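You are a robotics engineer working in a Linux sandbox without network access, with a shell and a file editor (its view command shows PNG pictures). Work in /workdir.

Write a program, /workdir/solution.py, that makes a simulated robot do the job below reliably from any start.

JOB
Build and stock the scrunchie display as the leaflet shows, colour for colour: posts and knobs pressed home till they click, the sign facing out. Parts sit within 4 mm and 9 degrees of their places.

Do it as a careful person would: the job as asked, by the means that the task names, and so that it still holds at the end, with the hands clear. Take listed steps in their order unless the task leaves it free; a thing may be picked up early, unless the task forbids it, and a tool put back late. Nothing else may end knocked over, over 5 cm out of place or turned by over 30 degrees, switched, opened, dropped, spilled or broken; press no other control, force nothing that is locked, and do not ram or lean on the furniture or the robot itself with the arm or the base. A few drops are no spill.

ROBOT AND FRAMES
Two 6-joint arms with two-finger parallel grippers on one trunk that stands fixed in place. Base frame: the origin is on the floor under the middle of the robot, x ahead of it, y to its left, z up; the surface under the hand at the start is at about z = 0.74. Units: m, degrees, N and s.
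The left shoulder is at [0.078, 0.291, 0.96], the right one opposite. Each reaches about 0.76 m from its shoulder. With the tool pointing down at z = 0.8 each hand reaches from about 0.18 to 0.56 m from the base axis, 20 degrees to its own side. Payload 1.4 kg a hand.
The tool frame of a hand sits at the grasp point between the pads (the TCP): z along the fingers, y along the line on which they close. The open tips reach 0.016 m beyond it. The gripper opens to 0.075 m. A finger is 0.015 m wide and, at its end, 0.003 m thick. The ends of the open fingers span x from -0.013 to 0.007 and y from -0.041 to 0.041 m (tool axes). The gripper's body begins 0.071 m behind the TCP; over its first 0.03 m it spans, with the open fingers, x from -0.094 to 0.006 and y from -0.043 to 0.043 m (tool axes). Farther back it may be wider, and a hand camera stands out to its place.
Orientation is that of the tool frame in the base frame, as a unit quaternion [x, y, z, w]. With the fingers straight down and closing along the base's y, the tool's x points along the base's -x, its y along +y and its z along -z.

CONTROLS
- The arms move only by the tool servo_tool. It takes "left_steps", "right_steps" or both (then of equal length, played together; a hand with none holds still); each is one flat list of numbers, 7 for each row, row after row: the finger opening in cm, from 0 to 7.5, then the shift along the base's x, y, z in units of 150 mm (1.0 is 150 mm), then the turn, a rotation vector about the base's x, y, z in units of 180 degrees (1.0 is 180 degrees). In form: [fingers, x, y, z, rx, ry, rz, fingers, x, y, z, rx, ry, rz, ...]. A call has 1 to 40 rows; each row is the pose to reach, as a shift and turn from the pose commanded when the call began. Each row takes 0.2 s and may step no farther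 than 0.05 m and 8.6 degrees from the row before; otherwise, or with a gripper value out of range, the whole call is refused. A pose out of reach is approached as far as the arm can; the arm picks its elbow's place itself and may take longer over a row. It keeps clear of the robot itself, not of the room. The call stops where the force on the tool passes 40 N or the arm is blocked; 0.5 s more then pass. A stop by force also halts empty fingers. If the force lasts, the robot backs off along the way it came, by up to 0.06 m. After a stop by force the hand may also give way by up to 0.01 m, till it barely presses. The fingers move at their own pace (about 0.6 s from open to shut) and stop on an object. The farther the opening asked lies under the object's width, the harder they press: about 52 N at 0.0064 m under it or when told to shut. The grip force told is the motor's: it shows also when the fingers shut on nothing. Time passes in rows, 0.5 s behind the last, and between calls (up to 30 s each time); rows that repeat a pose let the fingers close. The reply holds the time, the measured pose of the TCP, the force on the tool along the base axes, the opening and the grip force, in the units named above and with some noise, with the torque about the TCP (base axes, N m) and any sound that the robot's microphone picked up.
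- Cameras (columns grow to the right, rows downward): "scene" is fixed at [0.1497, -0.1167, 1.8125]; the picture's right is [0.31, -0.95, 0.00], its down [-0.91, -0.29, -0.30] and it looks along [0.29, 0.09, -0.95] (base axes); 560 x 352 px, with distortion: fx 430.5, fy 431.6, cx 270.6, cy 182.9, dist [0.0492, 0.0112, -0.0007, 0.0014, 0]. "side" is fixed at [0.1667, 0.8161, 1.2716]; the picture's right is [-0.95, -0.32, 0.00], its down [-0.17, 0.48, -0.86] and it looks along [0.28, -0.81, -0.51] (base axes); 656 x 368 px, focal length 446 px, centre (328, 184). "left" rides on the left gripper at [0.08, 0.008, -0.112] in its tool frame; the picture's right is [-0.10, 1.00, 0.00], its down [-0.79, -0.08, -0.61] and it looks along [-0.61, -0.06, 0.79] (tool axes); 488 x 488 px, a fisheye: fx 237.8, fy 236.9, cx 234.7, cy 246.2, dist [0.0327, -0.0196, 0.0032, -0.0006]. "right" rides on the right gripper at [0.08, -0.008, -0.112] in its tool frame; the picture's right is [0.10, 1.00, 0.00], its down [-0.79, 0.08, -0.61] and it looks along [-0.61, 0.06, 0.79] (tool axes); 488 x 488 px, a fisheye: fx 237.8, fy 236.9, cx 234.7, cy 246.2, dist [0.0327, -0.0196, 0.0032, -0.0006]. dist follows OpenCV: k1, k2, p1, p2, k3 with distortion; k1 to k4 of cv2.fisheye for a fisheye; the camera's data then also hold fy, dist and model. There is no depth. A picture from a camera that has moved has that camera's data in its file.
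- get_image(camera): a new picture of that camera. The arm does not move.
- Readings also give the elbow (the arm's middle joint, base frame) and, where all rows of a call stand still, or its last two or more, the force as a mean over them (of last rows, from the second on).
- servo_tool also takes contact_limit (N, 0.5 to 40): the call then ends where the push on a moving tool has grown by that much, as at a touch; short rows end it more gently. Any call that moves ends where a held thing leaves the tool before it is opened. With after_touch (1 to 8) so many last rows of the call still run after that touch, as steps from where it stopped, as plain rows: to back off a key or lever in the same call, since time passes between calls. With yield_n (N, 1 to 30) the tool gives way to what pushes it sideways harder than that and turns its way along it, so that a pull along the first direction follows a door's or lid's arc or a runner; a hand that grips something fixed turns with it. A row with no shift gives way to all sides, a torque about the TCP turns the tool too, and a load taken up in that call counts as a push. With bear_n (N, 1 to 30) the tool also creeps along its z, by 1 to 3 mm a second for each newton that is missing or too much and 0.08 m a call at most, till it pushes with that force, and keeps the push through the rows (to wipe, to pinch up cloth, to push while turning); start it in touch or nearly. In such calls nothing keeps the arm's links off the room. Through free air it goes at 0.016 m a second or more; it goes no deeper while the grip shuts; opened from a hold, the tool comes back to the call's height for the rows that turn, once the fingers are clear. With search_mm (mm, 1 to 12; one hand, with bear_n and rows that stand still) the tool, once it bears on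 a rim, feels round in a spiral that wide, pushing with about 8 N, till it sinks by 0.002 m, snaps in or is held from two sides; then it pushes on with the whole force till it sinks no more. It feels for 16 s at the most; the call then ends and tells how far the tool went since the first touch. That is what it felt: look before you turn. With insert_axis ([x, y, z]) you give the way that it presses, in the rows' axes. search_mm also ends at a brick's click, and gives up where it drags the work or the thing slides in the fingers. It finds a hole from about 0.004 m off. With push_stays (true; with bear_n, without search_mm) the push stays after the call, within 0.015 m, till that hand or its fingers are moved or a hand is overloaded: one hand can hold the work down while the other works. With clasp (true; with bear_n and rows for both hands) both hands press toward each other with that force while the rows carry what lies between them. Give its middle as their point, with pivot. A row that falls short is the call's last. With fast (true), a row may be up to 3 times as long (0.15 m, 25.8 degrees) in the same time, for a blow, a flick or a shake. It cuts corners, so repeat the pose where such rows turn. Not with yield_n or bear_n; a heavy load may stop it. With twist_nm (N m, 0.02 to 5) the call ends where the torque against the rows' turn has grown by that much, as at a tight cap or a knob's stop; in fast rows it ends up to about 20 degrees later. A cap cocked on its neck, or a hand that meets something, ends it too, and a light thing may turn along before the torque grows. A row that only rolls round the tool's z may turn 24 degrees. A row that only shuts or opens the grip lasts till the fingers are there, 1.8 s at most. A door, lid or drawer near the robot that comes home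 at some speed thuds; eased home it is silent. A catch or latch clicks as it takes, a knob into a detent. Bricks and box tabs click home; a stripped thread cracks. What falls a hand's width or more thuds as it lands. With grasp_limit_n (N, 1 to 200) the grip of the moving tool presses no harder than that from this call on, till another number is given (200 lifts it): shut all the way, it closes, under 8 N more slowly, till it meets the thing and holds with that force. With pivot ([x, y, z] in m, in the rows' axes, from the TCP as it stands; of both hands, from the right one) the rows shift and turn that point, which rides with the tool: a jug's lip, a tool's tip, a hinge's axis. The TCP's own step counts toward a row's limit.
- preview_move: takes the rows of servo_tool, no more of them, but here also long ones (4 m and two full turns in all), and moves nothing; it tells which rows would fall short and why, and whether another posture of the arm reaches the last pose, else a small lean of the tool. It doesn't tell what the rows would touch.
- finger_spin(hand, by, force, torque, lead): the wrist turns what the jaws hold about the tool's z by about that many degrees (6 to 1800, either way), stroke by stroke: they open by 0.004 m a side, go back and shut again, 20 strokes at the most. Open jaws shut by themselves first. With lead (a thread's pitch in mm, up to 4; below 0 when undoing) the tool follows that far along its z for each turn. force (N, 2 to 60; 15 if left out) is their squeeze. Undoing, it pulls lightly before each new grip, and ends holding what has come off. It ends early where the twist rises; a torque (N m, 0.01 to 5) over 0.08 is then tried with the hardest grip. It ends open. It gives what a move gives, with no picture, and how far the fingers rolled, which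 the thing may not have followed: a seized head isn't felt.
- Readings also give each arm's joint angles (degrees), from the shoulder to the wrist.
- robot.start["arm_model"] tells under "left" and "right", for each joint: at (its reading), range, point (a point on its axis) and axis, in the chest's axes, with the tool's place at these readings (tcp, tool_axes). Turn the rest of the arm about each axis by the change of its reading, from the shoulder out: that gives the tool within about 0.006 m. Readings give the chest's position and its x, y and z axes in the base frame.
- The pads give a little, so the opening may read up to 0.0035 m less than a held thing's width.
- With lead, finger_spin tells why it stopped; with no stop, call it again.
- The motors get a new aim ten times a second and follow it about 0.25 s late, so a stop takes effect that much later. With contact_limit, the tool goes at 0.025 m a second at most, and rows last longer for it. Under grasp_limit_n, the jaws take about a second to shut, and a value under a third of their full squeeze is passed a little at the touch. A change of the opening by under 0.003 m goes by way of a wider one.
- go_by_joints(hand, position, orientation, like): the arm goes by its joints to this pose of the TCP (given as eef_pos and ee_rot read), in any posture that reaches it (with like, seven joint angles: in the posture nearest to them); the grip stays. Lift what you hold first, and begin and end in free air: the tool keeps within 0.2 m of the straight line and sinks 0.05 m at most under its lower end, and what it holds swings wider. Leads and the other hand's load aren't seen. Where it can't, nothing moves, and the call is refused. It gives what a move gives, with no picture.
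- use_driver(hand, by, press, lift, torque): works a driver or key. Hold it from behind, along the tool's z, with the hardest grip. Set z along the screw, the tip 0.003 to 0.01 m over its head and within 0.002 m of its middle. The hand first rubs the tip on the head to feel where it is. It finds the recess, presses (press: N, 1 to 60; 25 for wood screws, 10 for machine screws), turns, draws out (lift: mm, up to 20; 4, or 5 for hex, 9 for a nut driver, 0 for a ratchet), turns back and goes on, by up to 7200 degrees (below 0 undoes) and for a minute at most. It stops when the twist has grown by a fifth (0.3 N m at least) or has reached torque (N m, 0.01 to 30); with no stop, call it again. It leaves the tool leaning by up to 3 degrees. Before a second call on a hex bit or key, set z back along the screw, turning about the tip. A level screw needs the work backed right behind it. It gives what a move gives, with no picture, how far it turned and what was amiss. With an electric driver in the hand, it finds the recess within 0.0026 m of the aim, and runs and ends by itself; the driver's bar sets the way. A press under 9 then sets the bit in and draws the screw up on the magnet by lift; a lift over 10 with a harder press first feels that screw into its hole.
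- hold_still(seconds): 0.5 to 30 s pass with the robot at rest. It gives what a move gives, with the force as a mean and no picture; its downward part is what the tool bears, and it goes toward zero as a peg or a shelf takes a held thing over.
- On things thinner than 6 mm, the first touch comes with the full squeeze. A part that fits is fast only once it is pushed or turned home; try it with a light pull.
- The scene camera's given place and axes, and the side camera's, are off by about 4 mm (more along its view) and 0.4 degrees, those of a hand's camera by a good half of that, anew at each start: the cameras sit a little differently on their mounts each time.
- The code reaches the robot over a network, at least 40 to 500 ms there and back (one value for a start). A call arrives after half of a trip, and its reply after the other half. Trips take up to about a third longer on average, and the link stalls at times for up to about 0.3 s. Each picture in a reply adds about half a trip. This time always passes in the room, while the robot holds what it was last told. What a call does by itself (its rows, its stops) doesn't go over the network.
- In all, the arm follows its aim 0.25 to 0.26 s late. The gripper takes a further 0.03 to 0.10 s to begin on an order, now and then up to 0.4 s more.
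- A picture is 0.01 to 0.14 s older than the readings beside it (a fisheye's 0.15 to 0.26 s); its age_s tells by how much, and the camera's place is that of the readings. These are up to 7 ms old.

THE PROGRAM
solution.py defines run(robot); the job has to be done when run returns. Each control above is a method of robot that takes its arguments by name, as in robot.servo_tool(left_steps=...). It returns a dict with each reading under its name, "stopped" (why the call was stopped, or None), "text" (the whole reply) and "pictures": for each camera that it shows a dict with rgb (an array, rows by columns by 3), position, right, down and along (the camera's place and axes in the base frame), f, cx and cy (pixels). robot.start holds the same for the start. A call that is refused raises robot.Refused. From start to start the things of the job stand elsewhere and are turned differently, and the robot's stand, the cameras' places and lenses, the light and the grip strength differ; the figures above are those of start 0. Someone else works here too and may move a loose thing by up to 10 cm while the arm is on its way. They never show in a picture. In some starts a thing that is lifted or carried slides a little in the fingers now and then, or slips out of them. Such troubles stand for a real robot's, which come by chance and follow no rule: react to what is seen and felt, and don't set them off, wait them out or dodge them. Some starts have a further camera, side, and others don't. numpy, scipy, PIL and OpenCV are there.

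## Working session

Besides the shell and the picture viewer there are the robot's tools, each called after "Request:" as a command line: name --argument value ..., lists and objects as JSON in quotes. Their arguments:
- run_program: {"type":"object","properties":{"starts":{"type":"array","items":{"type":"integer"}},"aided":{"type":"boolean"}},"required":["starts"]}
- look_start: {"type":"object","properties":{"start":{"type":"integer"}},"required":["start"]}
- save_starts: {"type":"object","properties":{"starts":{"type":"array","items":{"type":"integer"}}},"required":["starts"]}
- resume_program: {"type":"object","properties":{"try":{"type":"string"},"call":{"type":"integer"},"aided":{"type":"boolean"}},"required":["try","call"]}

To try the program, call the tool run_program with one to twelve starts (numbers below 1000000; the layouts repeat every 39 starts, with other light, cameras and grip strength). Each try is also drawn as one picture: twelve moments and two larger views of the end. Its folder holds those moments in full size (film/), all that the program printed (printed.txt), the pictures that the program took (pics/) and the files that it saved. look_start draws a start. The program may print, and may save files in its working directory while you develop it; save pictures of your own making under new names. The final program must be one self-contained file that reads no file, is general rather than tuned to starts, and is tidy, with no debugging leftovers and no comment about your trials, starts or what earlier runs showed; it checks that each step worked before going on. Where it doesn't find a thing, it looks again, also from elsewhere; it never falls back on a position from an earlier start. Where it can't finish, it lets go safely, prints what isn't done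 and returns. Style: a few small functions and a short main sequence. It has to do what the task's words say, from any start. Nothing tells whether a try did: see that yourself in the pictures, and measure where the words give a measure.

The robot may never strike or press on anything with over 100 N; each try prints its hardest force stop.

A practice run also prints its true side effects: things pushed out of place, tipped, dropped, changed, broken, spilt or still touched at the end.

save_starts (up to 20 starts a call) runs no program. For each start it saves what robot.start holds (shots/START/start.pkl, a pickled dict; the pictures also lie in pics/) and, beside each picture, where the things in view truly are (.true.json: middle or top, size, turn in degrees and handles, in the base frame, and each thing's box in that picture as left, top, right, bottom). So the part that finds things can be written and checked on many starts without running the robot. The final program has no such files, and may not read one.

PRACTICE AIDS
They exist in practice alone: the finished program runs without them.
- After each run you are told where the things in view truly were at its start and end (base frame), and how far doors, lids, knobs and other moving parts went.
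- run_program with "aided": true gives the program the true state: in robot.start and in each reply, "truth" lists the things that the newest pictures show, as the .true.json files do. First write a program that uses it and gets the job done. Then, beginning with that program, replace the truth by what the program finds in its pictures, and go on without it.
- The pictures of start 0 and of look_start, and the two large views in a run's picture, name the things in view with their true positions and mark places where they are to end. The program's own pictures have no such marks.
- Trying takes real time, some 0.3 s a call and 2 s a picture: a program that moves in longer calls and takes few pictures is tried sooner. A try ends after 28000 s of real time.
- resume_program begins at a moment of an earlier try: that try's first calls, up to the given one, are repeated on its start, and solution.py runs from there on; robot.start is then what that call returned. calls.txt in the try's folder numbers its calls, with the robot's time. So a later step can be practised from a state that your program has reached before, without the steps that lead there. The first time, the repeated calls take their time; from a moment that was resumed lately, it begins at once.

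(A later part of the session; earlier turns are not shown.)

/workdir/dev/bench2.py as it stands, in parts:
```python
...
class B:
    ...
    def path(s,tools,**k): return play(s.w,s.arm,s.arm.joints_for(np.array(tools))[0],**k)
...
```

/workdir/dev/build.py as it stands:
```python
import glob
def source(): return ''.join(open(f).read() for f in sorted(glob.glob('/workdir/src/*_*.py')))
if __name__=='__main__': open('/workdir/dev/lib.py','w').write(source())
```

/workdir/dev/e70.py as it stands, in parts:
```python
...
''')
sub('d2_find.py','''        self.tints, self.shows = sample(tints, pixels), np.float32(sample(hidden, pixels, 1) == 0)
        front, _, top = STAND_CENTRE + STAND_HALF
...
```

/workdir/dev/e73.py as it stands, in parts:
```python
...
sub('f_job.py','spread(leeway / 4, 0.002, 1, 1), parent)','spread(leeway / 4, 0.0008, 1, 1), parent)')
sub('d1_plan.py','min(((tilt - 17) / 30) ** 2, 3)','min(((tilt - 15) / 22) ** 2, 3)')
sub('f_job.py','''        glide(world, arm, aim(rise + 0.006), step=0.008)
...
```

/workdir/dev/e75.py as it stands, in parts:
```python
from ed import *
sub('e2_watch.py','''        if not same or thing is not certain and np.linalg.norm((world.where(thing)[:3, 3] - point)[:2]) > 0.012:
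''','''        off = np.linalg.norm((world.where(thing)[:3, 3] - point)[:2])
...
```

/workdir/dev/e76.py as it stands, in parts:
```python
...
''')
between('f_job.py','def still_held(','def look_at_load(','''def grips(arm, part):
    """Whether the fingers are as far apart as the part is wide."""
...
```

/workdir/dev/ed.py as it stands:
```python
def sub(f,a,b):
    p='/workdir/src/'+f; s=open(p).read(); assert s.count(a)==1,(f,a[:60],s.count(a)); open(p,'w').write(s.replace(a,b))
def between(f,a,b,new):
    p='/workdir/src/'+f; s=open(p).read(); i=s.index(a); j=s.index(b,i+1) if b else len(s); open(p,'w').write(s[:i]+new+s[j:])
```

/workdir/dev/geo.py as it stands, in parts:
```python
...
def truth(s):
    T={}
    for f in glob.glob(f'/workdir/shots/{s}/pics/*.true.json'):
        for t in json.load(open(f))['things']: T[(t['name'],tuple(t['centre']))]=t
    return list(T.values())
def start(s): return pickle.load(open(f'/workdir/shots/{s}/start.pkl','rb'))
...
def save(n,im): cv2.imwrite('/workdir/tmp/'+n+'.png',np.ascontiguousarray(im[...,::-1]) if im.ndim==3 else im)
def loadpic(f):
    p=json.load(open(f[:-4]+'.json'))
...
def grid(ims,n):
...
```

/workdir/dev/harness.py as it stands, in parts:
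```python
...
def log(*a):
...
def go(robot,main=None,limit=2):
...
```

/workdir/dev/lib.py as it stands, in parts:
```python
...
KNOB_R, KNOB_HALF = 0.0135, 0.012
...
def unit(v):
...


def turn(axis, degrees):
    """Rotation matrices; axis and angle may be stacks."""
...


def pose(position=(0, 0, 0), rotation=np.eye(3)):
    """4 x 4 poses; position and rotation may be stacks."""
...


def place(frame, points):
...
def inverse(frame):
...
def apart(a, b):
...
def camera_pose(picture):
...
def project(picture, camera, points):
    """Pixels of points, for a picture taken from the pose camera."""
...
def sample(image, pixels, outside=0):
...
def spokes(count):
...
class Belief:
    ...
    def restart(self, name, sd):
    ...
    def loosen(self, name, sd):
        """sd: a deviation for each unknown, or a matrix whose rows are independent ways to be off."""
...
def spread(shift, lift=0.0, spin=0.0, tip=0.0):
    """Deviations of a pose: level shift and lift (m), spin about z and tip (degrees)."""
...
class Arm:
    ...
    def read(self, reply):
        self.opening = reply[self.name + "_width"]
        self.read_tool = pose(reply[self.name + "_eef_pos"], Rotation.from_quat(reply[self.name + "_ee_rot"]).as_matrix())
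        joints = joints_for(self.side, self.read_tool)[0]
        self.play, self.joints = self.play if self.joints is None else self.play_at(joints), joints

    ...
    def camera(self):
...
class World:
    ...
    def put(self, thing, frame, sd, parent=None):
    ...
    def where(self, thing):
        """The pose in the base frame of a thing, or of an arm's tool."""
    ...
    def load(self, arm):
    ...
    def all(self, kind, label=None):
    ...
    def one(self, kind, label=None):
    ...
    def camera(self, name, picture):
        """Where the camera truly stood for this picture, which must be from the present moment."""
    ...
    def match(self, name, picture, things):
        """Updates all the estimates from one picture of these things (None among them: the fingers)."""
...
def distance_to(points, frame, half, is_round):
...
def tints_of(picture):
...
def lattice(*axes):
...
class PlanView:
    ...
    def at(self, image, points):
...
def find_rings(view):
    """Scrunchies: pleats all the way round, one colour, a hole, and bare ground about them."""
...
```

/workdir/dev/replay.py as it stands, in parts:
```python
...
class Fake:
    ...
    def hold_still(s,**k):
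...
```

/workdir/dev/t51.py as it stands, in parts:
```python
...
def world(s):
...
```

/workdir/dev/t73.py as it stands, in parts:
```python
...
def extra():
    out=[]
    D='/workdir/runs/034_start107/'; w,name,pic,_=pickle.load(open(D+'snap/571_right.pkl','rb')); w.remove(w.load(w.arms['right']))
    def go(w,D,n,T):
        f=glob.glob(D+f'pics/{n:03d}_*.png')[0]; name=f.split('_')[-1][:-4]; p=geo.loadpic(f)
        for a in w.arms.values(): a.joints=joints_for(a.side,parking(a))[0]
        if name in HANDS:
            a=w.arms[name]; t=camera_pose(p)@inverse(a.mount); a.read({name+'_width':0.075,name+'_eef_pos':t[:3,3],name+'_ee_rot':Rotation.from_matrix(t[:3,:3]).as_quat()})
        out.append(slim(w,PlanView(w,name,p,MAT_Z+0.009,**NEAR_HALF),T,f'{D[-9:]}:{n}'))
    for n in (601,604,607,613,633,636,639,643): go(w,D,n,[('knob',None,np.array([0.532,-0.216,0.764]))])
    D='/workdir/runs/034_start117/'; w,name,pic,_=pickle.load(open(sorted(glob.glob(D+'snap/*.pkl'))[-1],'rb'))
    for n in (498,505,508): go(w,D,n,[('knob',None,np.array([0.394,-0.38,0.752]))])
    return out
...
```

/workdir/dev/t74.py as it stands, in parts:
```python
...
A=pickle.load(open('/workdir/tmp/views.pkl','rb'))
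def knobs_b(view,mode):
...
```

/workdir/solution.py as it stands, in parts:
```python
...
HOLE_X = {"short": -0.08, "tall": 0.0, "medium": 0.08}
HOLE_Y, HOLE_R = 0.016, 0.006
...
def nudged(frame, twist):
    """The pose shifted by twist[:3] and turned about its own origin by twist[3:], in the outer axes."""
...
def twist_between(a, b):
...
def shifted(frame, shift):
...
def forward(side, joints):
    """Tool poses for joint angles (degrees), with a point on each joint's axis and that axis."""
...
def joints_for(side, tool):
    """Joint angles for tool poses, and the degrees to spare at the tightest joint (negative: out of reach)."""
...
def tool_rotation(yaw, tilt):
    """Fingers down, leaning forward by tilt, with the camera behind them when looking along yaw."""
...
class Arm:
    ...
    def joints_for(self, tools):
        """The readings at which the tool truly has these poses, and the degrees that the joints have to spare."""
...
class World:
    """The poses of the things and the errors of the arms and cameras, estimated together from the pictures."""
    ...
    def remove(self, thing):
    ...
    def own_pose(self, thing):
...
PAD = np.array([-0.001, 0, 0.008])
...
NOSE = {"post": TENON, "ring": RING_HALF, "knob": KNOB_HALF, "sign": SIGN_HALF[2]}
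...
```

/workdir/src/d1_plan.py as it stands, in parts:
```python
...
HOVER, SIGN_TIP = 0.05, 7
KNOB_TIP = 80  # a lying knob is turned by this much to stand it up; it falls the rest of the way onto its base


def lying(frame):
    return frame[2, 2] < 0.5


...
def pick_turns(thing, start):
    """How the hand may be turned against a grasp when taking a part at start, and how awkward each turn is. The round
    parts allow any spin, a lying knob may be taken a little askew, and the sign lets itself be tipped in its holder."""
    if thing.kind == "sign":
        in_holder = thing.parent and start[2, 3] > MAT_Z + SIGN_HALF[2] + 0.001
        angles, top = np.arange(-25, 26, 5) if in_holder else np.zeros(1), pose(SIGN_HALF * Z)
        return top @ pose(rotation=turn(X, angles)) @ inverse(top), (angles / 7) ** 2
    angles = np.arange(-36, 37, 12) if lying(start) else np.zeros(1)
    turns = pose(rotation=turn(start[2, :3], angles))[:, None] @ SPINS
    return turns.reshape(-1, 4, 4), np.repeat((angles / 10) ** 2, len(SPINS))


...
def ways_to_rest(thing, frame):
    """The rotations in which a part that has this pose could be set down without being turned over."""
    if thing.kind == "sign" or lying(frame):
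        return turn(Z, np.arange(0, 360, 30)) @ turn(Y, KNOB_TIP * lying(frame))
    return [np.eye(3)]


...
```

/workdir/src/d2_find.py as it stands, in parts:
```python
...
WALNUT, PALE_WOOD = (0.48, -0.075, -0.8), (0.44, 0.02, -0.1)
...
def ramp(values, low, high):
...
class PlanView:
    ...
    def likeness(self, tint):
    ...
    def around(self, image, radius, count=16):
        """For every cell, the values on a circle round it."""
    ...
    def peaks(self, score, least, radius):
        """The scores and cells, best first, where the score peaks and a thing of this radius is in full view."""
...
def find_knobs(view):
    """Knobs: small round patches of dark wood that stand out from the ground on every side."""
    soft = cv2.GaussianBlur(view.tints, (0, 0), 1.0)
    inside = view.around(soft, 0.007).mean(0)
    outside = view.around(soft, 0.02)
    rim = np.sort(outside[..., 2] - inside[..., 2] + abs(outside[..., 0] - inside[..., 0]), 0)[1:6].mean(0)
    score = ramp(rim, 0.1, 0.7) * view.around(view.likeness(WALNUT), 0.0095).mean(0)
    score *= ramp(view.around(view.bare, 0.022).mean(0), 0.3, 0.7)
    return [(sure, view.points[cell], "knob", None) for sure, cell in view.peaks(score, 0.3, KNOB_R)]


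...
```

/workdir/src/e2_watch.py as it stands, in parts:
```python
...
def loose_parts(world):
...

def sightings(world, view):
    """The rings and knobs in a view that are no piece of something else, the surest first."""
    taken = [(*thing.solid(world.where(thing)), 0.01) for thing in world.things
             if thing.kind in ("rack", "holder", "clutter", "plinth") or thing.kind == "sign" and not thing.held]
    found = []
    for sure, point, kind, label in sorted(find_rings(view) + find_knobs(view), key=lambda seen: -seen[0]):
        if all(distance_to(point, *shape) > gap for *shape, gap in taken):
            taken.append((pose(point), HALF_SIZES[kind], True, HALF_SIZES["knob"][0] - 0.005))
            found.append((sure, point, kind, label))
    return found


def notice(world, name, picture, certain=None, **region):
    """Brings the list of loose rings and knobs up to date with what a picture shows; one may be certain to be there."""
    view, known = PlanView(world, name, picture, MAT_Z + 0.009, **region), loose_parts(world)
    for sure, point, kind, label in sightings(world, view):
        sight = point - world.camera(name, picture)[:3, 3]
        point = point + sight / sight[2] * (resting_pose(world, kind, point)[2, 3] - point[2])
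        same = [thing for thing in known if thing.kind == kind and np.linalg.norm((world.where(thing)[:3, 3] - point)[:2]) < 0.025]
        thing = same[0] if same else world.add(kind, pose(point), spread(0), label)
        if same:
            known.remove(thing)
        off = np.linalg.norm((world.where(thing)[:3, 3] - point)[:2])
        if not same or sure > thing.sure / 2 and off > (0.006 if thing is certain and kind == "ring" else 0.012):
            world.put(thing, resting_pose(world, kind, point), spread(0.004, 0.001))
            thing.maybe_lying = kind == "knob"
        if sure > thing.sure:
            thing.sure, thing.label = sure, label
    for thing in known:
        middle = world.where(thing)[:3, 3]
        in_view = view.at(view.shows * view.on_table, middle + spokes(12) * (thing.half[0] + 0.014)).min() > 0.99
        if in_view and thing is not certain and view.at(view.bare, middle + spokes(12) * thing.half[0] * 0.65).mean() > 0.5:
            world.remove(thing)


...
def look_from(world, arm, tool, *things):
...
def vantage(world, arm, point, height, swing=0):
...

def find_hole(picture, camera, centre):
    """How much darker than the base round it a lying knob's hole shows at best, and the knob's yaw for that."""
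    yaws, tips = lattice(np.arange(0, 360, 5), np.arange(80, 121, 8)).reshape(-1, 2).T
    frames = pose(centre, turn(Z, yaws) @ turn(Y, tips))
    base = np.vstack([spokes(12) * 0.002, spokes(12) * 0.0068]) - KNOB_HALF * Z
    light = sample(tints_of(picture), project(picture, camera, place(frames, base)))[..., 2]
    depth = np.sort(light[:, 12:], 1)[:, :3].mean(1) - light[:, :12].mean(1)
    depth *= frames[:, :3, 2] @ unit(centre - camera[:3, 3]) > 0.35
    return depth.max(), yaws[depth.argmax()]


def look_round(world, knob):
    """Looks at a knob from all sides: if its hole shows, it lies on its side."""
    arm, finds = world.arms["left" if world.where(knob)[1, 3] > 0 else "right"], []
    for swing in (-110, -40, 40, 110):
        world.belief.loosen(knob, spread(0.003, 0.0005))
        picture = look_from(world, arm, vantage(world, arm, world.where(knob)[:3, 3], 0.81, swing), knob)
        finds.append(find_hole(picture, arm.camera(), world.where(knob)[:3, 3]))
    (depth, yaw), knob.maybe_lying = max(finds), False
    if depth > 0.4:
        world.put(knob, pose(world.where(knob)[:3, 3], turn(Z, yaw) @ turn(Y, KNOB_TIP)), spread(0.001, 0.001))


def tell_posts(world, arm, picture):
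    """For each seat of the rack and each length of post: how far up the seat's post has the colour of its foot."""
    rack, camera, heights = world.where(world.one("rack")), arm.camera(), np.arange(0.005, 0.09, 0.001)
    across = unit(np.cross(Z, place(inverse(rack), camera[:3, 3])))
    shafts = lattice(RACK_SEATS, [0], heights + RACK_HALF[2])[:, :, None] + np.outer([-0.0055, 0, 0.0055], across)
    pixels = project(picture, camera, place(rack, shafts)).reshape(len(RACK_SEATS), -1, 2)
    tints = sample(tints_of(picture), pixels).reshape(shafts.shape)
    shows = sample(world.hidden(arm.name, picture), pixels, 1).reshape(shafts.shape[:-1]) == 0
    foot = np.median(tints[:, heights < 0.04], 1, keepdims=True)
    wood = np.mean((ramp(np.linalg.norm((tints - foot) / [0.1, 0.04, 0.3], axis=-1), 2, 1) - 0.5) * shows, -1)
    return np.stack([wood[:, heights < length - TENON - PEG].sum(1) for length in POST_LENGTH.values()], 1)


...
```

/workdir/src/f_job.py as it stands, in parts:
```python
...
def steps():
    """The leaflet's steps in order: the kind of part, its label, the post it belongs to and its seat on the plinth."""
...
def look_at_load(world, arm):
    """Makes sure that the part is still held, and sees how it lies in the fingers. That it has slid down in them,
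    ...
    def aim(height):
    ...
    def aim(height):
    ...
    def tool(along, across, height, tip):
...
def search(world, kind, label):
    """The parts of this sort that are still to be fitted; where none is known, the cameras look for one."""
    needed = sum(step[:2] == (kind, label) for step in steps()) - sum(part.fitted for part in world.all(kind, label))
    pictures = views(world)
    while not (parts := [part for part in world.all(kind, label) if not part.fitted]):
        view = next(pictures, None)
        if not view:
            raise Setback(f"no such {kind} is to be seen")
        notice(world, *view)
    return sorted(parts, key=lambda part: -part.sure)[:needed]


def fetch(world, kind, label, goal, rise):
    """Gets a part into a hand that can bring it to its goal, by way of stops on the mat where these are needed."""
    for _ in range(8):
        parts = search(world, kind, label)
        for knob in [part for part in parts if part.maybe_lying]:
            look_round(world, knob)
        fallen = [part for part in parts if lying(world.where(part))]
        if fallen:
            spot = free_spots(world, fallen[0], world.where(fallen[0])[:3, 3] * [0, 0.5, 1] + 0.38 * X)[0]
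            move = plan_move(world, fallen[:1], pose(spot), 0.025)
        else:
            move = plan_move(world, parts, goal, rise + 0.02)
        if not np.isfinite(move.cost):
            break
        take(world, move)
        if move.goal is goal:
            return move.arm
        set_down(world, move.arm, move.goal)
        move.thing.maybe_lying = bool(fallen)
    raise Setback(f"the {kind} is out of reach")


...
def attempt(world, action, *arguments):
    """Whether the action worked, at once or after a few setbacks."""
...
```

```bash
cd /workdir/dev; export OMP_NUM_THREADS=1 OPENBLAS_NUM_THREADS=1; cat > t75.py <<'E'
exec(open('t74.py').read().split('def job')[0])
def job(i):
    v,T,taken,tag=A[i]; free=lambda p:all(distance_to(p,*s)>g for *s,g in taken)
    R=[r for r in find_rings(v) if free(r[1])]; out=[]; K=knobs_b(v,1)
    for s,p,_,l in R:
        d,k,tl=min([(np.linalg.norm((p-t[2])[:2]),t[0],t[1]) for t in T],key=lambda x:x[0]); c=k if d<0.03 else 'none'
        ks=max([0]+[k[0] for k in K if np.linalg.norm((k[1]-p)[:2])<0.035])
        b=lambda r:v.at(v.tints[...,2].copy(),p+spokes(16)*r).mean()
        out.append((c,l,float(s),float(ks),float(b(0.018)-b(0.009)),float(v.at(v.bare,p+spokes(16)*0.02).mean()),tag))
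    return out
with Pool(2) as p: O=sum(p.map(job,range(len(A))),[])
pickle.dump(O,open('../tmp/o.pkl','wb'))
f=lambda x:' '.join(f"{o[1][:2]}({o[2]:.2f},{o[3]:.2f},{o[4]:.2f},{o[5]:.1f})" for o in x)
print('real rings w knob',f(sorted([o for o in O if o[0]=='ring'],key=lambda o:-o[3])[:16]))
print('real cream w knob',f(sorted([o for o in O if o[0]=='ring' and o[1]=='cream'],key=lambda o:-o[3])[:8]))
print('real darkest inner',f(sorted([o for o in O if o[0]=='ring'],key=lambda o:-o[4])[:10]))
print('phantoms',f(sorted([o for o in O if o[0]=='knob'],key=lambda o:o[3]-o[2])[:20]))
print('none',f(sorted([o for o in O if o[0]=='none'],key=lambda o:-o[2])[:18]))
E
time python t75.py
```

```text
real rings w knob cr(0.59,0.52,0.79,0.7) cr(0.53,0.41,0.58,0.7) cr(0.49,0.39,0.40,0.8) cr(0.55,0.37,0.64,0.9) cr(0.65,0.35,0.58,0.6) cr(0.37,0.34,0.42,0.2) cr(0.42,0.31,0.50,0.9) cr(0.45,0.30,0.53,0.9) cr(0.57,0.29,0.68,0.3) cr(0.76,0.29,0.69,0.5) go(1.34,0.28,0.05,0.0) cr(0.77,0.27,0.59,0.4) cr(0.53,0.26,0.49,0.8) cr(0.44,0.26,0.32,0.6) gr(1.01,0.25,0.43,0.2) pi(0.74,0.23,0.08,0.1)
real cream w knob cr(0.59,0.52,0.79,0.7) cr(0.53,0.41,0.58,0.7) cr(0.49,0.39,0.40,0.8) cr(0.55,0.37,0.64,0.9) cr(0.65,0.35,0.58,0.6) cr(0.37,0.34,0.42,0.2) cr(0.42,0.31,0.50,0.9) cr(0.45,0.30,0.53,0.9)
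real darkest inner gr(1.50,0.00,1.00,0.0) cr(0.92,0.00,0.94,0.0) go(1.30,0.00,0.92,0.0) cr(0.88,0.00,0.92,0.0) cr(0.87,0.00,0.87,0.0) cr(1.07,0.00,0.86,0.0) gr(0.94,0.00,0.85,0.1) cr(0.67,0.12,0.84,0.3) cr(0.98,0.00,0.82,0.1) cr(0.82,0.11,0.82,0.3)
phantoms cr(0.42,0.28,0.68,0.5) cr(0.30,0.24,0.68,0.4) cr(0.55,0.49,0.22,0.8) cr(0.33,0.53,0.74,1.0) cr(0.45,0.78,1.10,0.8) cr(0.22,0.57,0.64,1.0) cr(0.42,0.81,1.06,0.8) cr(0.28,0.67,0.69,0.5) cr(0.43,0.87,1.05,0.8) cr(0.36,0.80,0.81,0.8) cr(0.38,0.83,1.05,0.8) cr(0.36,0.81,0.99,0.8) cr(0.38,0.85,1.04,0.9) cr(0.43,0.90,0.89,0.8) cr(0.20,0.69,0.63,1.0) cr(0.26,0.74,0.74,1.0) cr(0.33,0.84,0.92,0.9) cr(0.31,0.84,0.31,1.0) cr(0.31,0.86,0.46,0.7) gr(0.24,0.79,0.45,0.7)
none cr(0.37,0.13,0.58,0.4) cr(0.35,0.00,0.36,0.7) cr(0.33,0.94,0.59,0.9) cr(0.28,0.85,0.51,1.0) cr(0.25,0.61,0.40,0.9) cr(0.23,0.80,0.65,0.9) cr(0.23,0.91,0.56,1.0) cr(0.23,0.92,0.77,1.0) cr(0.22,0.87,0.25,0.8) cr(0.22,0.73,0.73,1.0) cr(0.22,0.72,0.49,0.9) cr(0.21,0.83,0.72,0.9) cr(0.20,0.90,0.61,1.0) cr(0.20,0.86,0.51,1.0) cr(0.20,0.68,0.47,1.0) cr(0.20,0.65,0.77,0.9) cr(0.20,0.78,0.68,1.0) cr(0.20,0.00,0.30,0.9)
real	0m30.849s
user	0m47.235s
sys	0m6.214s
```

```bash
cd /workdir/dev; export OMP_NUM_THREADS=1 OPENBLAS_NUM_THREADS=1; cat > t76.py <<'E'
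from dbg import *
D='/workdir/runs/034_start107/'; w,name,pic,_=pickle.load(open(D+'snap/571_right.pkl','rb')); k=w.load(w.arms['right']); w.put(k,pose([0.532,-0.216,0.7645]),spread(0.004,0.001))
ims=[]
for n in (601,604,607,636,639):
    p=geo.loadpic(D+f'pics/{n:03d}_right.png'); name='right'
    a=w.arms[name]; t=camera_pose(p)@inverse(a.mount); a.read({name+'_width':0.038 if n<610 else 0.075,name+'_eef_pos':t[:3,3],name+'_ee_rot':Rotation.from_matrix(t[:3,:3]).as_quat()})
    w.belief.restart((name, "wobble"), spread(0.0008, 0.0008, 0.2, 0.2)); w.match(name,p,[None,w.one('mat'),w.one('plinth'),w.one('rack')]); w.belief.loosen(k,spread(0.003,0.0005)); w.match(name,p,[k])
    centre=w.where(k)[:3,3]; camera=a.camera()
    yaws, tips = lattice(np.arange(0, 360, 5), np.arange(40, 181, 5)).reshape(-1, 2).T
    frames = pose(centre, turn(Z, yaws) @ turn(Y, tips))
    base = np.vstack([spokes(12) * 0.002, spokes(12) * 0.0068]) - KNOB_HALF * Z
    light = sample(tints_of(p), project(p, camera, place(frames, base)))[..., 2]
    depth = np.sort(light[:, 12:], 1)[:, :3].mean(1) - light[:, :12].mean(1)
    depth *= frames[:, :3, 2] @ unit(centre - camera[:3, 3]) > 0.35
    i=depth.argmax(); print(n,centre.round(4),round(k.support,2),depth[i].round(2),yaws[i],tips[i])
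    u,v=project(p,camera,centre[None])[0].astype(int); ims.append(cv2.resize(p['rgb'][v-30:v+30,u-30:u+30],(300,300),interpolation=cv2.INTER_CUBIC))
geo.save('a',geo.grid(ims,5))
E
python t76.py; cd ../runs; grep -h "kno .*tilt [0-9][0-9]" 027_start6/trace.txt 029_start35/trace.txt 032_start63/trace.txt 032_start64/trace.txt| awk '{print $1,$NF}' | tr '\n' ' '; python - <<'E'
import sys; sys.path.insert(0,'/workdir/dev'); import geo
print([(s,round(t['tilt'])) for s in range(39) for t in geo.truth(s) if 'knob' in t['name'] and t['tilt']>3])
E
```

```text
601 [ 0.5369 -0.2164  0.7648] 0.82 0.46 345 130
604 [ 0.5358 -0.2168  0.7649] 0.86 0.55 350 135
607 [ 0.536  -0.217   0.7648] 0.85 0.87 345 135
636 [ 0.5357 -0.2173  0.7647] 0.85 0.79 340 130
639 [ 0.5358 -0.2165  0.7648] 0.86 0.82 350 135
366 98/0 369 98/0 372 98/0 375 98/0 378 98/80 381 98/80 387 95/80 387 95/80 391 20/0 391 20/0 441 98/0 444 98/0 449 98/0 452 98/0 470 98/80 473 98/80 481 98/80 481 98/80 485 98/80 485 98/80 491 98/80 495 98/80 498 98/80 501 98/80 504 98/80 507 98/80 510 98/80 518 98/80 518 98/80 522 19/1 522 19/1 [(24, 98), (35, 98), (36, 98)]
```

View /workdir/tmp/a.png

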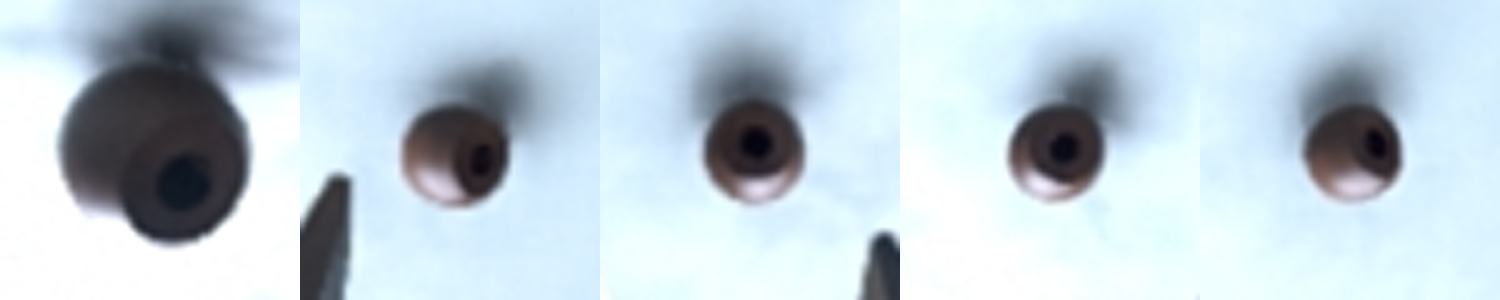

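```bash
cd /workdir/dev; export OMP_NUM_THREADS=1 OPENBLAS_NUM_THREADS=1; grep -n "lying\|KNOB_TIP" ../src/*.py | cut -c1-170; python - <<'E'
from ed import *
sub('d2_find.py','''    score = ramp(rim, 0.1, 0.7) * view.around(view.likeness(WALNUT), 0.0095).mean(0)
''','''    wood = np.maximum(view.likeness(WALNUT), ramp(view.tints[..., 2], -0.9, -1.3) * ramp(view.tints[..., 1], 0.05, -0.03))
    score = ramp(rim, 0.1, 0.7) * view.around(wood, 0.0095).mean(0)
''')
sub('d2_find.py','view.peaks(score, 0.3, KNOB_R)','view.peaks(score, 0.27, KNOB_R)')
sub('d1_plan.py','''KNOB_TIP = 80  # a lying knob is turned by this much to stand it up; it falls the rest of the way onto its base


def lying(frame):
    return frame[2, 2] < 0.5
''','''# The tips at which a fallen knob rests, and by how much it is turned back from each: onto its side, or so nearly
# upright that it falls the rest of the way. Its pose is counted as if that turn stood it up.
TURN_BACK = {98: 80, 135: 40, 180: 82}


def tip_of(thing, frame):
    """By how many degrees a fallen knob is to be turned back; 0 for anything else."""
    return np.degrees(np.arccos(frame[2, 2])) if thing.kind == "knob" and frame[2, 2] < 0.85 else 0
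''')
sub('d1_plan.py','if lying(start) else','if tip_of(thing, start) else')
sub('d1_plan.py','''    if thing.kind == "sign" or lying(frame):
        return turn(Z, np.arange(0, 360, 30)) @ turn(Y, KNOB_TIP * lying(frame))''','''    if thing.kind == "sign" or tip_of(thing, frame):
        return turn(Z, np.arange(0, 360, 30)) @ turn(Y, tip_of(thing, frame))''')
sub('f_job.py','if lying(world.where(part))]','if tip_of(part, world.where(part))]')
between('e2_watch.py','def find_hole','def tell_posts','''def find_hole(picture, camera, centre):
    """How much darker than the base round it a fallen knob's hole shows at best, and the knob's yaw and tip for that."""
    yaws, tips = lattice(np.arange(0, 360, 5), np.arange(80, 181, 8)).reshape(-1, 2).T
    frames = pose(centre, turn(Z, yaws) @ turn(Y, tips))
    base = np.vstack([spokes(12) * 0.002, spokes(12) * 0.0068]) - KNOB_HALF * Z
    light = sample(tints_of(picture), project(picture, camera, place(frames, base)))[..., 2]
    depth = np.sort(light[:, 12:], 1)[:, :3].mean(1) - light[:, :12].mean(1)
    depth *= frames[:, :3, 2] @ unit(centre - camera[:3, 3]) > 0.35
    return depth.max(), yaws[depth.argmax()], tips[depth.argmax()]


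def look_round(world, knob):
    """Looks at a knob from all sides: if its hole shows, it has fallen over."""
    arm, finds = world.arms["left" if world.where(knob)[1, 3] > 0 else "right"], []
    for swing in (-110, -40, 40, 110):
        world.belief.loosen(knob, spread(0.003, 0.0005))
        picture = look_from(world, arm, vantage(world, arm, world.where(knob)[:3, 3], 0.81, swing), knob)
        finds.append(find_hole(picture, arm.camera(), world.where(knob)[:3, 3]))
    (depth, yaw, tip), knob.maybe_lying = max(finds), False
    back = TURN_BACK[min(TURN_BACK, key=lambda rest: abs(rest - tip))] * (depth > 0.4)
    world.put(knob, pose(world.where(knob)[:3, 3], turn(Z, yaw) @ turn(Y, back)), spread(0.001, 0.001))


''')
E
python build.py; cat > t77.py <<'E'
# hole depth for standing knobs with the wider range of tips
from dbg import *
from multiprocessing import Pool
def job(r):
    out=[]
    for f in sorted(glob.glob(f'/workdir/runs/{r}/snap/*.pkl')):
        c=int(f.split('/')[-1][:3]); L=[l for l in open(f'/workdir/runs/{r}/trace.txt') if l.startswith(f'{c:3d} ') and ' kno ' in l]
        if not L or 'scene' in f: continue
        w,name,pic,T=pickle.load(open(f,'rb')); a=w.arms[name]
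        K=[k for k in loose_parts(w) if k.kind=='knob' and k.maybe_lying and apart(w.where(k),a.tool())<0.16]
        if not K or w.load(a) or a.opening<0.07: continue
        k=min(K,key=lambda k:apart(w.where(k),a.tool())); w.match(name,pic,[None,w.one('mat'),w.one('plinth'),w.one('rack')]); w.match(name,pic,[k])
        d,y,t=find_hole(pic,a.camera(),w.where(k)[:3,3]); out.append(f"{d:.2f}/{t}" if d>0.2 else f"{d:.1f}")
    return r+' '+' '.join(out)
with Pool(2) as p: print('\n'.join(p.map(job,'027_start6 029_start35 032_start63 032_start64 034_start107'.split())))
E
python t77.py
```

```text
../src/c_world.py:12:        self.maybe_lying = kind == "knob"
../src/d1_plan.py:90:KNOB_TIP = 80  # a lying knob is turned by this much to stand it up; it falls the rest of the way onto its base
../src/d1_plan.py:93:def lying(frame):
../src/d1_plan.py:114:    parts allow any spin, a lying knob may be taken a little askew, and the sign lets itself be tipped in its holder."""
../src/d1_plan.py:119:    angles = np.arange(-36, 37, 12) if lying(start) else np.zeros(1)
../src/d1_plan.py:175:    if thing.kind == "sign" or lying(frame):
../src/d1_plan.py:176:        return turn(Z, np.arange(0, 360, 30)) @ turn(Y, KNOB_TIP * lying(frame))
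../src/e2_watch.py:49:            thing.maybe_lying = kind == "knob"
../src/e2_watch.py:164:    """How much darker than the base round it a lying knob's hole shows at best, and the knob's yaw for that."""
../src/e2_watch.py:181:    (depth, yaw), knob.maybe_lying = max(finds), False
../src/e2_watch.py:183:        world.put(knob, pose(world.where(knob)[:3, 3], turn(Z, yaw) @ turn(Y, KNOB_TIP)), spread(0.001, 0.001))
../src/f_job.py:243:    part.maybe_lying = part.kind == "knob"
../src/f_job.py:263:        for knob in [part for part in parts if part.maybe_lying]:
../src/f_job.py:265:        fallen = [part for part in parts if lying(world.where(part))]
../src/f_job.py:277:        move.thing.maybe_lying = bool(fallen)
027_start6 0.0 0.0 0.1 0.1 0.2 0.0 0.1 0.33/128 0.1 0.1 0.1 0.1 0.2 0.1 0.1 0.0
029_start35 0.1 0.2 0.1 0.1 0.1 0.2 0.1 0.1 0.65/104 0.95/104 0.1 0.2 0.1 0.2 0.1 0.1
032_start63 0.1 0.1 0.1 0.1 0.63/104 0.83/96 0.1 0.1 0.1 0.1 0.1 0.0 0.1 0.81/104 0.86/104 0.1 0.1 0.1 0.0
032_start64 0.0 0.0 0.0 0.0 0.1 0.1 0.0 -0.0 0.0 0.1 0.1 -0.0 0.1 0.1 0.1 0.0
034_start107 0.1 0.1 0.0 0.1 0.1 0.1 0.1 0.1 0.1 0.1 0.1 0.1
```

```bash
cd /workdir/dev; export OMP_NUM_THREADS=1 OPENBLAS_NUM_THREADS=1; python - <<'E'
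from ed import *
sub('e2_watch.py','''    back = TURN_BACK[min(TURN_BACK, key=lambda rest: abs(rest - tip))] * (depth > 0.4)
    world.put(knob, pose(world.where(knob)[:3, 3], turn(Z, yaw) @ turn(Y, back)), spread(0.001, 0.001))
''','''    if depth > 0.48:
        back = TURN_BACK[min(TURN_BACK, key=lambda rest: abs(rest - tip))]
        world.put(knob, pose(world.where(knob)[:3, 3], turn(Z, yaw) @ turn(Y, back)), spread(0.001, 0.001))
''')
sub('e2_watch.py','''def sightings(world, view):
    """The rings and knobs in a view that are no piece of something else, the surest first."""''','''def still_needed(world, kind, label):
    return sum(step[:2] == (kind, label) for step in steps()) - sum(part.fitted for part in world.all(kind, label))


def sightings(world, view):
    """The rings and knobs in a view that are of a sort still needed and no piece of something else, the surest first."""''')
sub('e2_watch.py','''        if all(distance_to(point, *shape) > gap for *shape, gap in taken):''','''        if still_needed(world, kind, label) and all(distance_to(point, *shape) > gap for *shape, gap in taken):''')
sub('e2_watch.py','''        if in_view and thing is not certain and view.at(view.bare, middle + spokes(12) * thing.half[0] * 0.65).mean() > 0.5:
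''','''        gone = in_view and view.at(view.bare, middle + spokes(12) * thing.half[0] * 0.65).mean() > 0.5
        if thing is not certain and (gone or not still_needed(world, thing.kind, thing.label)):
''')
sub('f_job.py','''    needed = sum(step[:2] == (kind, label) for step in steps()) - sum(part.fitted for part in world.all(kind, label))
''','')
sub('f_job.py','[:needed]','[:still_needed(world, kind, label)]')
E
python build.py; cat > probe.py <<'E'
import sys; sys.path.insert(0,'/workdir/dev')
import harness, lib
from harness import *
_push=lib.push_in; _grasps=lib.grasps
def push(world,arm,aim,rise):
    part,ready=world.load(arm),rise+0.005; post=part.kind=='post'
    target=forward(arm.side,arm.joints_for(aim(ready))[0])[0]
    nose=lambda tool: tool@world.own_pose(part)@pose(-NOSE[part.kind]*Z)
    for side,far in [(0,0),(1.5,0),(-1.5,0),(2.5,0),(-2.5,0),(0,1.5),(0,-1.5),(0,2.5),(0,-2.5),(0,4),(0,-4)]:
        for tries in range(3):
            _cd(world,arm,target,0.01)
            if tries==0 and (not post or side==far): look_at_load(world,arm)
            away=unit((nose(arm.tool())-arm.camera())[:3,3]*[1,1,0]); sw=np.cross(Z,away)
            miss=twist_between(shifted(nose(aim(ready)),(far*away+side*sw)/1000),nose(arm.tool()))
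            if np.linalg.norm(miss*[1,1,0.2,0.02,0.02,0])<0.0008: break
            target=nudged(nose(target),-0.7*miss)@inverse(nose(pose()))
        def state():
            d=1000*(nose(arm.tool())-nose(aim(rise)))[:3,3]; o=world.robot.hold_still(seconds=0.5); T=o['truth']; here=world.where(part)[:3,3]
            t=min([x for x in T if ('knob' in x['name'])!=post and 'post' in x['name']],key=lambda x:np.linalg.norm(x['centre']-here))
            pl=[x for x in T if 'plinth' in x['name']][0]; hole=place(pose(pl['centre'],turn(Z,pl['yaw'])),[HOLE_X['short'],HOLE_Y,0])
            if not post: hole=np.array([x for x in T if 'short post' in x['name']][0]['centre'])
            e=1000*(t['centre']-hole)
            return f"est {d@sw:.1f} {d@away:.1f} {d[2]:.1f} true {e@sw:.1f} {e@away:.1f} {t['centre'][2]:.4f} tilt {t['tilt']:.1f} Fz {o[arm.name+'_ft_force'][2]:.0f}"
        a=state(); _cd(world,arm,shifted(target,-0.012*Z),0.02); log('PROBE',part.kind,side,far,a,'->',state())
    _push(world,arm,aim,rise)
_cd=lib.come_down
def main(robot):
    w=World(robot); lib.attempt(w,lib.prepare); S_=list(lib.steps()); lib.push_in=push
    tilt=42 if w.where(w.one('plinth'))[0,3]>0.45 else 22
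    def grasps(t):
        if t.kind!='knob': return _grasps(t)
        return np.array([pose(rotation=tool_rotation(0,tilt))@pose(-PAD)]),np.zeros(1)
    lib.grasps=grasps
    for k in w.all('knob'):
        if min(np.linalg.norm((w.where(k)[:3,3]-x['centre'])[:2]) for x in robot.start['truth'] if 'knob' in x['name'])>0.03: w.remove(k)
        k.maybe_lying=False
    lib.attempt(w,lib.fit,*S_[0]); lib.attempt(w,lib.fit,*S_[12])
def run(robot): harness.go(robot,main,2)
E
echo "import sys; sys.path.insert(0,'/workdir/dev'); from probe import run" > ../solution.py
```

```text
(no output)
```

Request:
run_program --starts '[107,5]' --aided true

```text
start 107: the program ran to its end; ended at 464 s after 236 calls; force stops 0; side effects: none; picture: runs/036_start107/film.png
truly, at the start (base frame, m): display plinth middle [0.497, 0.184, 0.766], turned 179.0 degrees; pink sample scrunchie middle [0.4, 0.399, 0.762], turned 86.0 degrees; green sample scrunchie middle [0.377, -0.093, 0.762], turned -180.0 degrees; green sample scrunchie middle [0.389, 0.027, 0.762], turned -151.0 degrees; cream sample scrunchie middle [0.596, 0.03, 0.762], turned 9.0 degrees; pink sample scrunchie middle [0.712, 0.379, 0.762], turned 29.0 degrees; gold sample scrunchie middle [0.482, -0.07, 0.762], turned 42.0 degrees; gold sample scrunchie middle [0.507, 0.397, 0.762], turned 143.0 degrees; green sample scrunchie middle [0.677, -0.229, 0.762], turned -34.0 degrees; cream sample scrunchie middle [0.517, 0.488, 0.75], turned 39.0 degrees; name sign middle [0.667, -0.045, 0.778], turned -90.0 degrees; short post middle [0.667, 0.12, 0.79], turned -90.0 degrees; post knob middle [0.575, -0.227, 0.764], turned -33.0 degrees; tall post middle [0.667, 0.06, 0.81], turned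 -90.0 degrees; post knob middle [0.504, -0.174, 0.764], turned -157.0 degrees; medium post middle [0.667, 0.18, 0.8], turned -90.0 degrees
truly, at the end (base frame, m): display plinth middle [0.497, 0.184, 0.766], turned 179.0 degrees; pink sample scrunchie middle [0.4, 0.399, 0.762], turned 86.0 degrees; green sample scrunchie middle [0.377, -0.093, 0.762], turned -180.0 degrees; green sample scrunchie middle [0.389, 0.027, 0.762], turned -151.0 degrees; cream sample scrunchie middle [0.596, 0.03, 0.762], turned 9.0 degrees; pink sample scrunchie middle [0.712, 0.379, 0.762], turned 29.0 degrees; gold sample scrunchie middle [0.482, -0.07, 0.762], turned 42.0 degrees; gold sample scrunchie middle [0.507, 0.397, 0.762], turned 143.0 degrees; green sample scrunchie middle [0.677, -0.229, 0.762], turned -34.0 degrees; cream sample scrunchie middle [0.517, 0.488, 0.75], turned 39.0 degrees; name sign middle [0.667, -0.045, 0.778], turned -90.0 degrees; short post middle [0.577, 0.167, 0.798], turned -88.0 degrees; post knob middle [0.575, -0.227, 0.764], turned -33.0 degrees; tall post middle [0.667, 0.06, 0.81], turned -90.0 degrees; post knob middle [0.577, 0.167, 0.837], turned -119.0 degrees; medium post middle [0.667, 0.18, 0.8], turned -90.0 degrees
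calls 236 real 741

start 5: the program ran to its end; ended at 898 s after 425 calls; force stops 0; side effects: none; picture: runs/036_start5/film.png
truly, at the start (base frame, m): display plinth middle [0.372, 0.03, 0.766], turned -90.0 degrees; pink sample scrunchie middle [0.501, 0.351, 0.762], turned 0.0 degrees; green sample scrunchie middle [0.391, -0.174, 0.762], turned 36.0 degrees; green sample scrunchie middle [0.382, 0.408, 0.756], turned 175.0 degrees; cream sample scrunchie middle [0.313, -0.356, 0.754], turned 127.0 degrees; pink sample scrunchie middle [0.285, 0.418, 0.75], turned 139.0 degrees; gold sample scrunchie middle [0.226, -0.056, 0.762], turned -43.0 degrees; gold sample scrunchie middle [0.416, 0.285, 0.762], turned 28.0 degrees; green sample scrunchie middle [0.528, -0.302, 0.762], turned 172.0 degrees; cream sample scrunchie middle [0.539, 0.211, 0.762], turned 86.0 degrees; name sign middle [0.517, -0.095, 0.778], turned -90.0 degrees; short post middle [0.517, 0.07, 0.79], turned -90.0 degrees; post knob middle [0.231, 0.089, 0.764], turned 167.0 degrees; tall post middle [0.517, 0.01, 0.81], turned -90.0 degrees; post knob middle [0.304, -0.139, 0.764], turned -84.0 degrees; medium post middle [0.517, 0.13, 0.8], turned -90.0 degrees
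truly, at the end (base frame, m): display plinth middle [0.372, 0.03, 0.766], turned -90.0 degrees; pink sample scrunchie middle [0.501, 0.351, 0.762], turned 0.0 degrees; green sample scrunchie middle [0.391, -0.174, 0.762], turned 36.0 degrees; green sample scrunchie middle [0.382, 0.409, 0.756], turned 175.0 degrees; cream sample scrunchie middle [0.313, -0.356, 0.754], turned 127.0 degrees; pink sample scrunchie middle [0.285, 0.418, 0.75], turned 139.0 degrees; gold sample scrunchie middle [0.226, -0.056, 0.762], turned -43.0 degrees; gold sample scrunchie middle [0.416, 0.285, 0.762], turned 28.0 degrees; green sample scrunchie middle [0.528, -0.302, 0.762], turned 172.0 degrees; cream sample scrunchie middle [0.539, 0.211, 0.762], turned 86.0 degrees; name sign middle [0.517, -0.095, 0.778], turned -90.0 degrees; short post middle [0.388, 0.11, 0.798], turned -107.0 degrees; post knob middle [0.388, 0.11, 0.837], turned 127.0 degrees; tall post middle [0.517, 0.01, 0.81], turned -90.0 degrees; post knob middle [0.35, 0.218, 0.764], turned -44.0 degrees; medium post middle [0.517, 0.13, 0.8], turned -90.0 degrees
275 Setback: the knob does not go in
calls 425 real 1426
```

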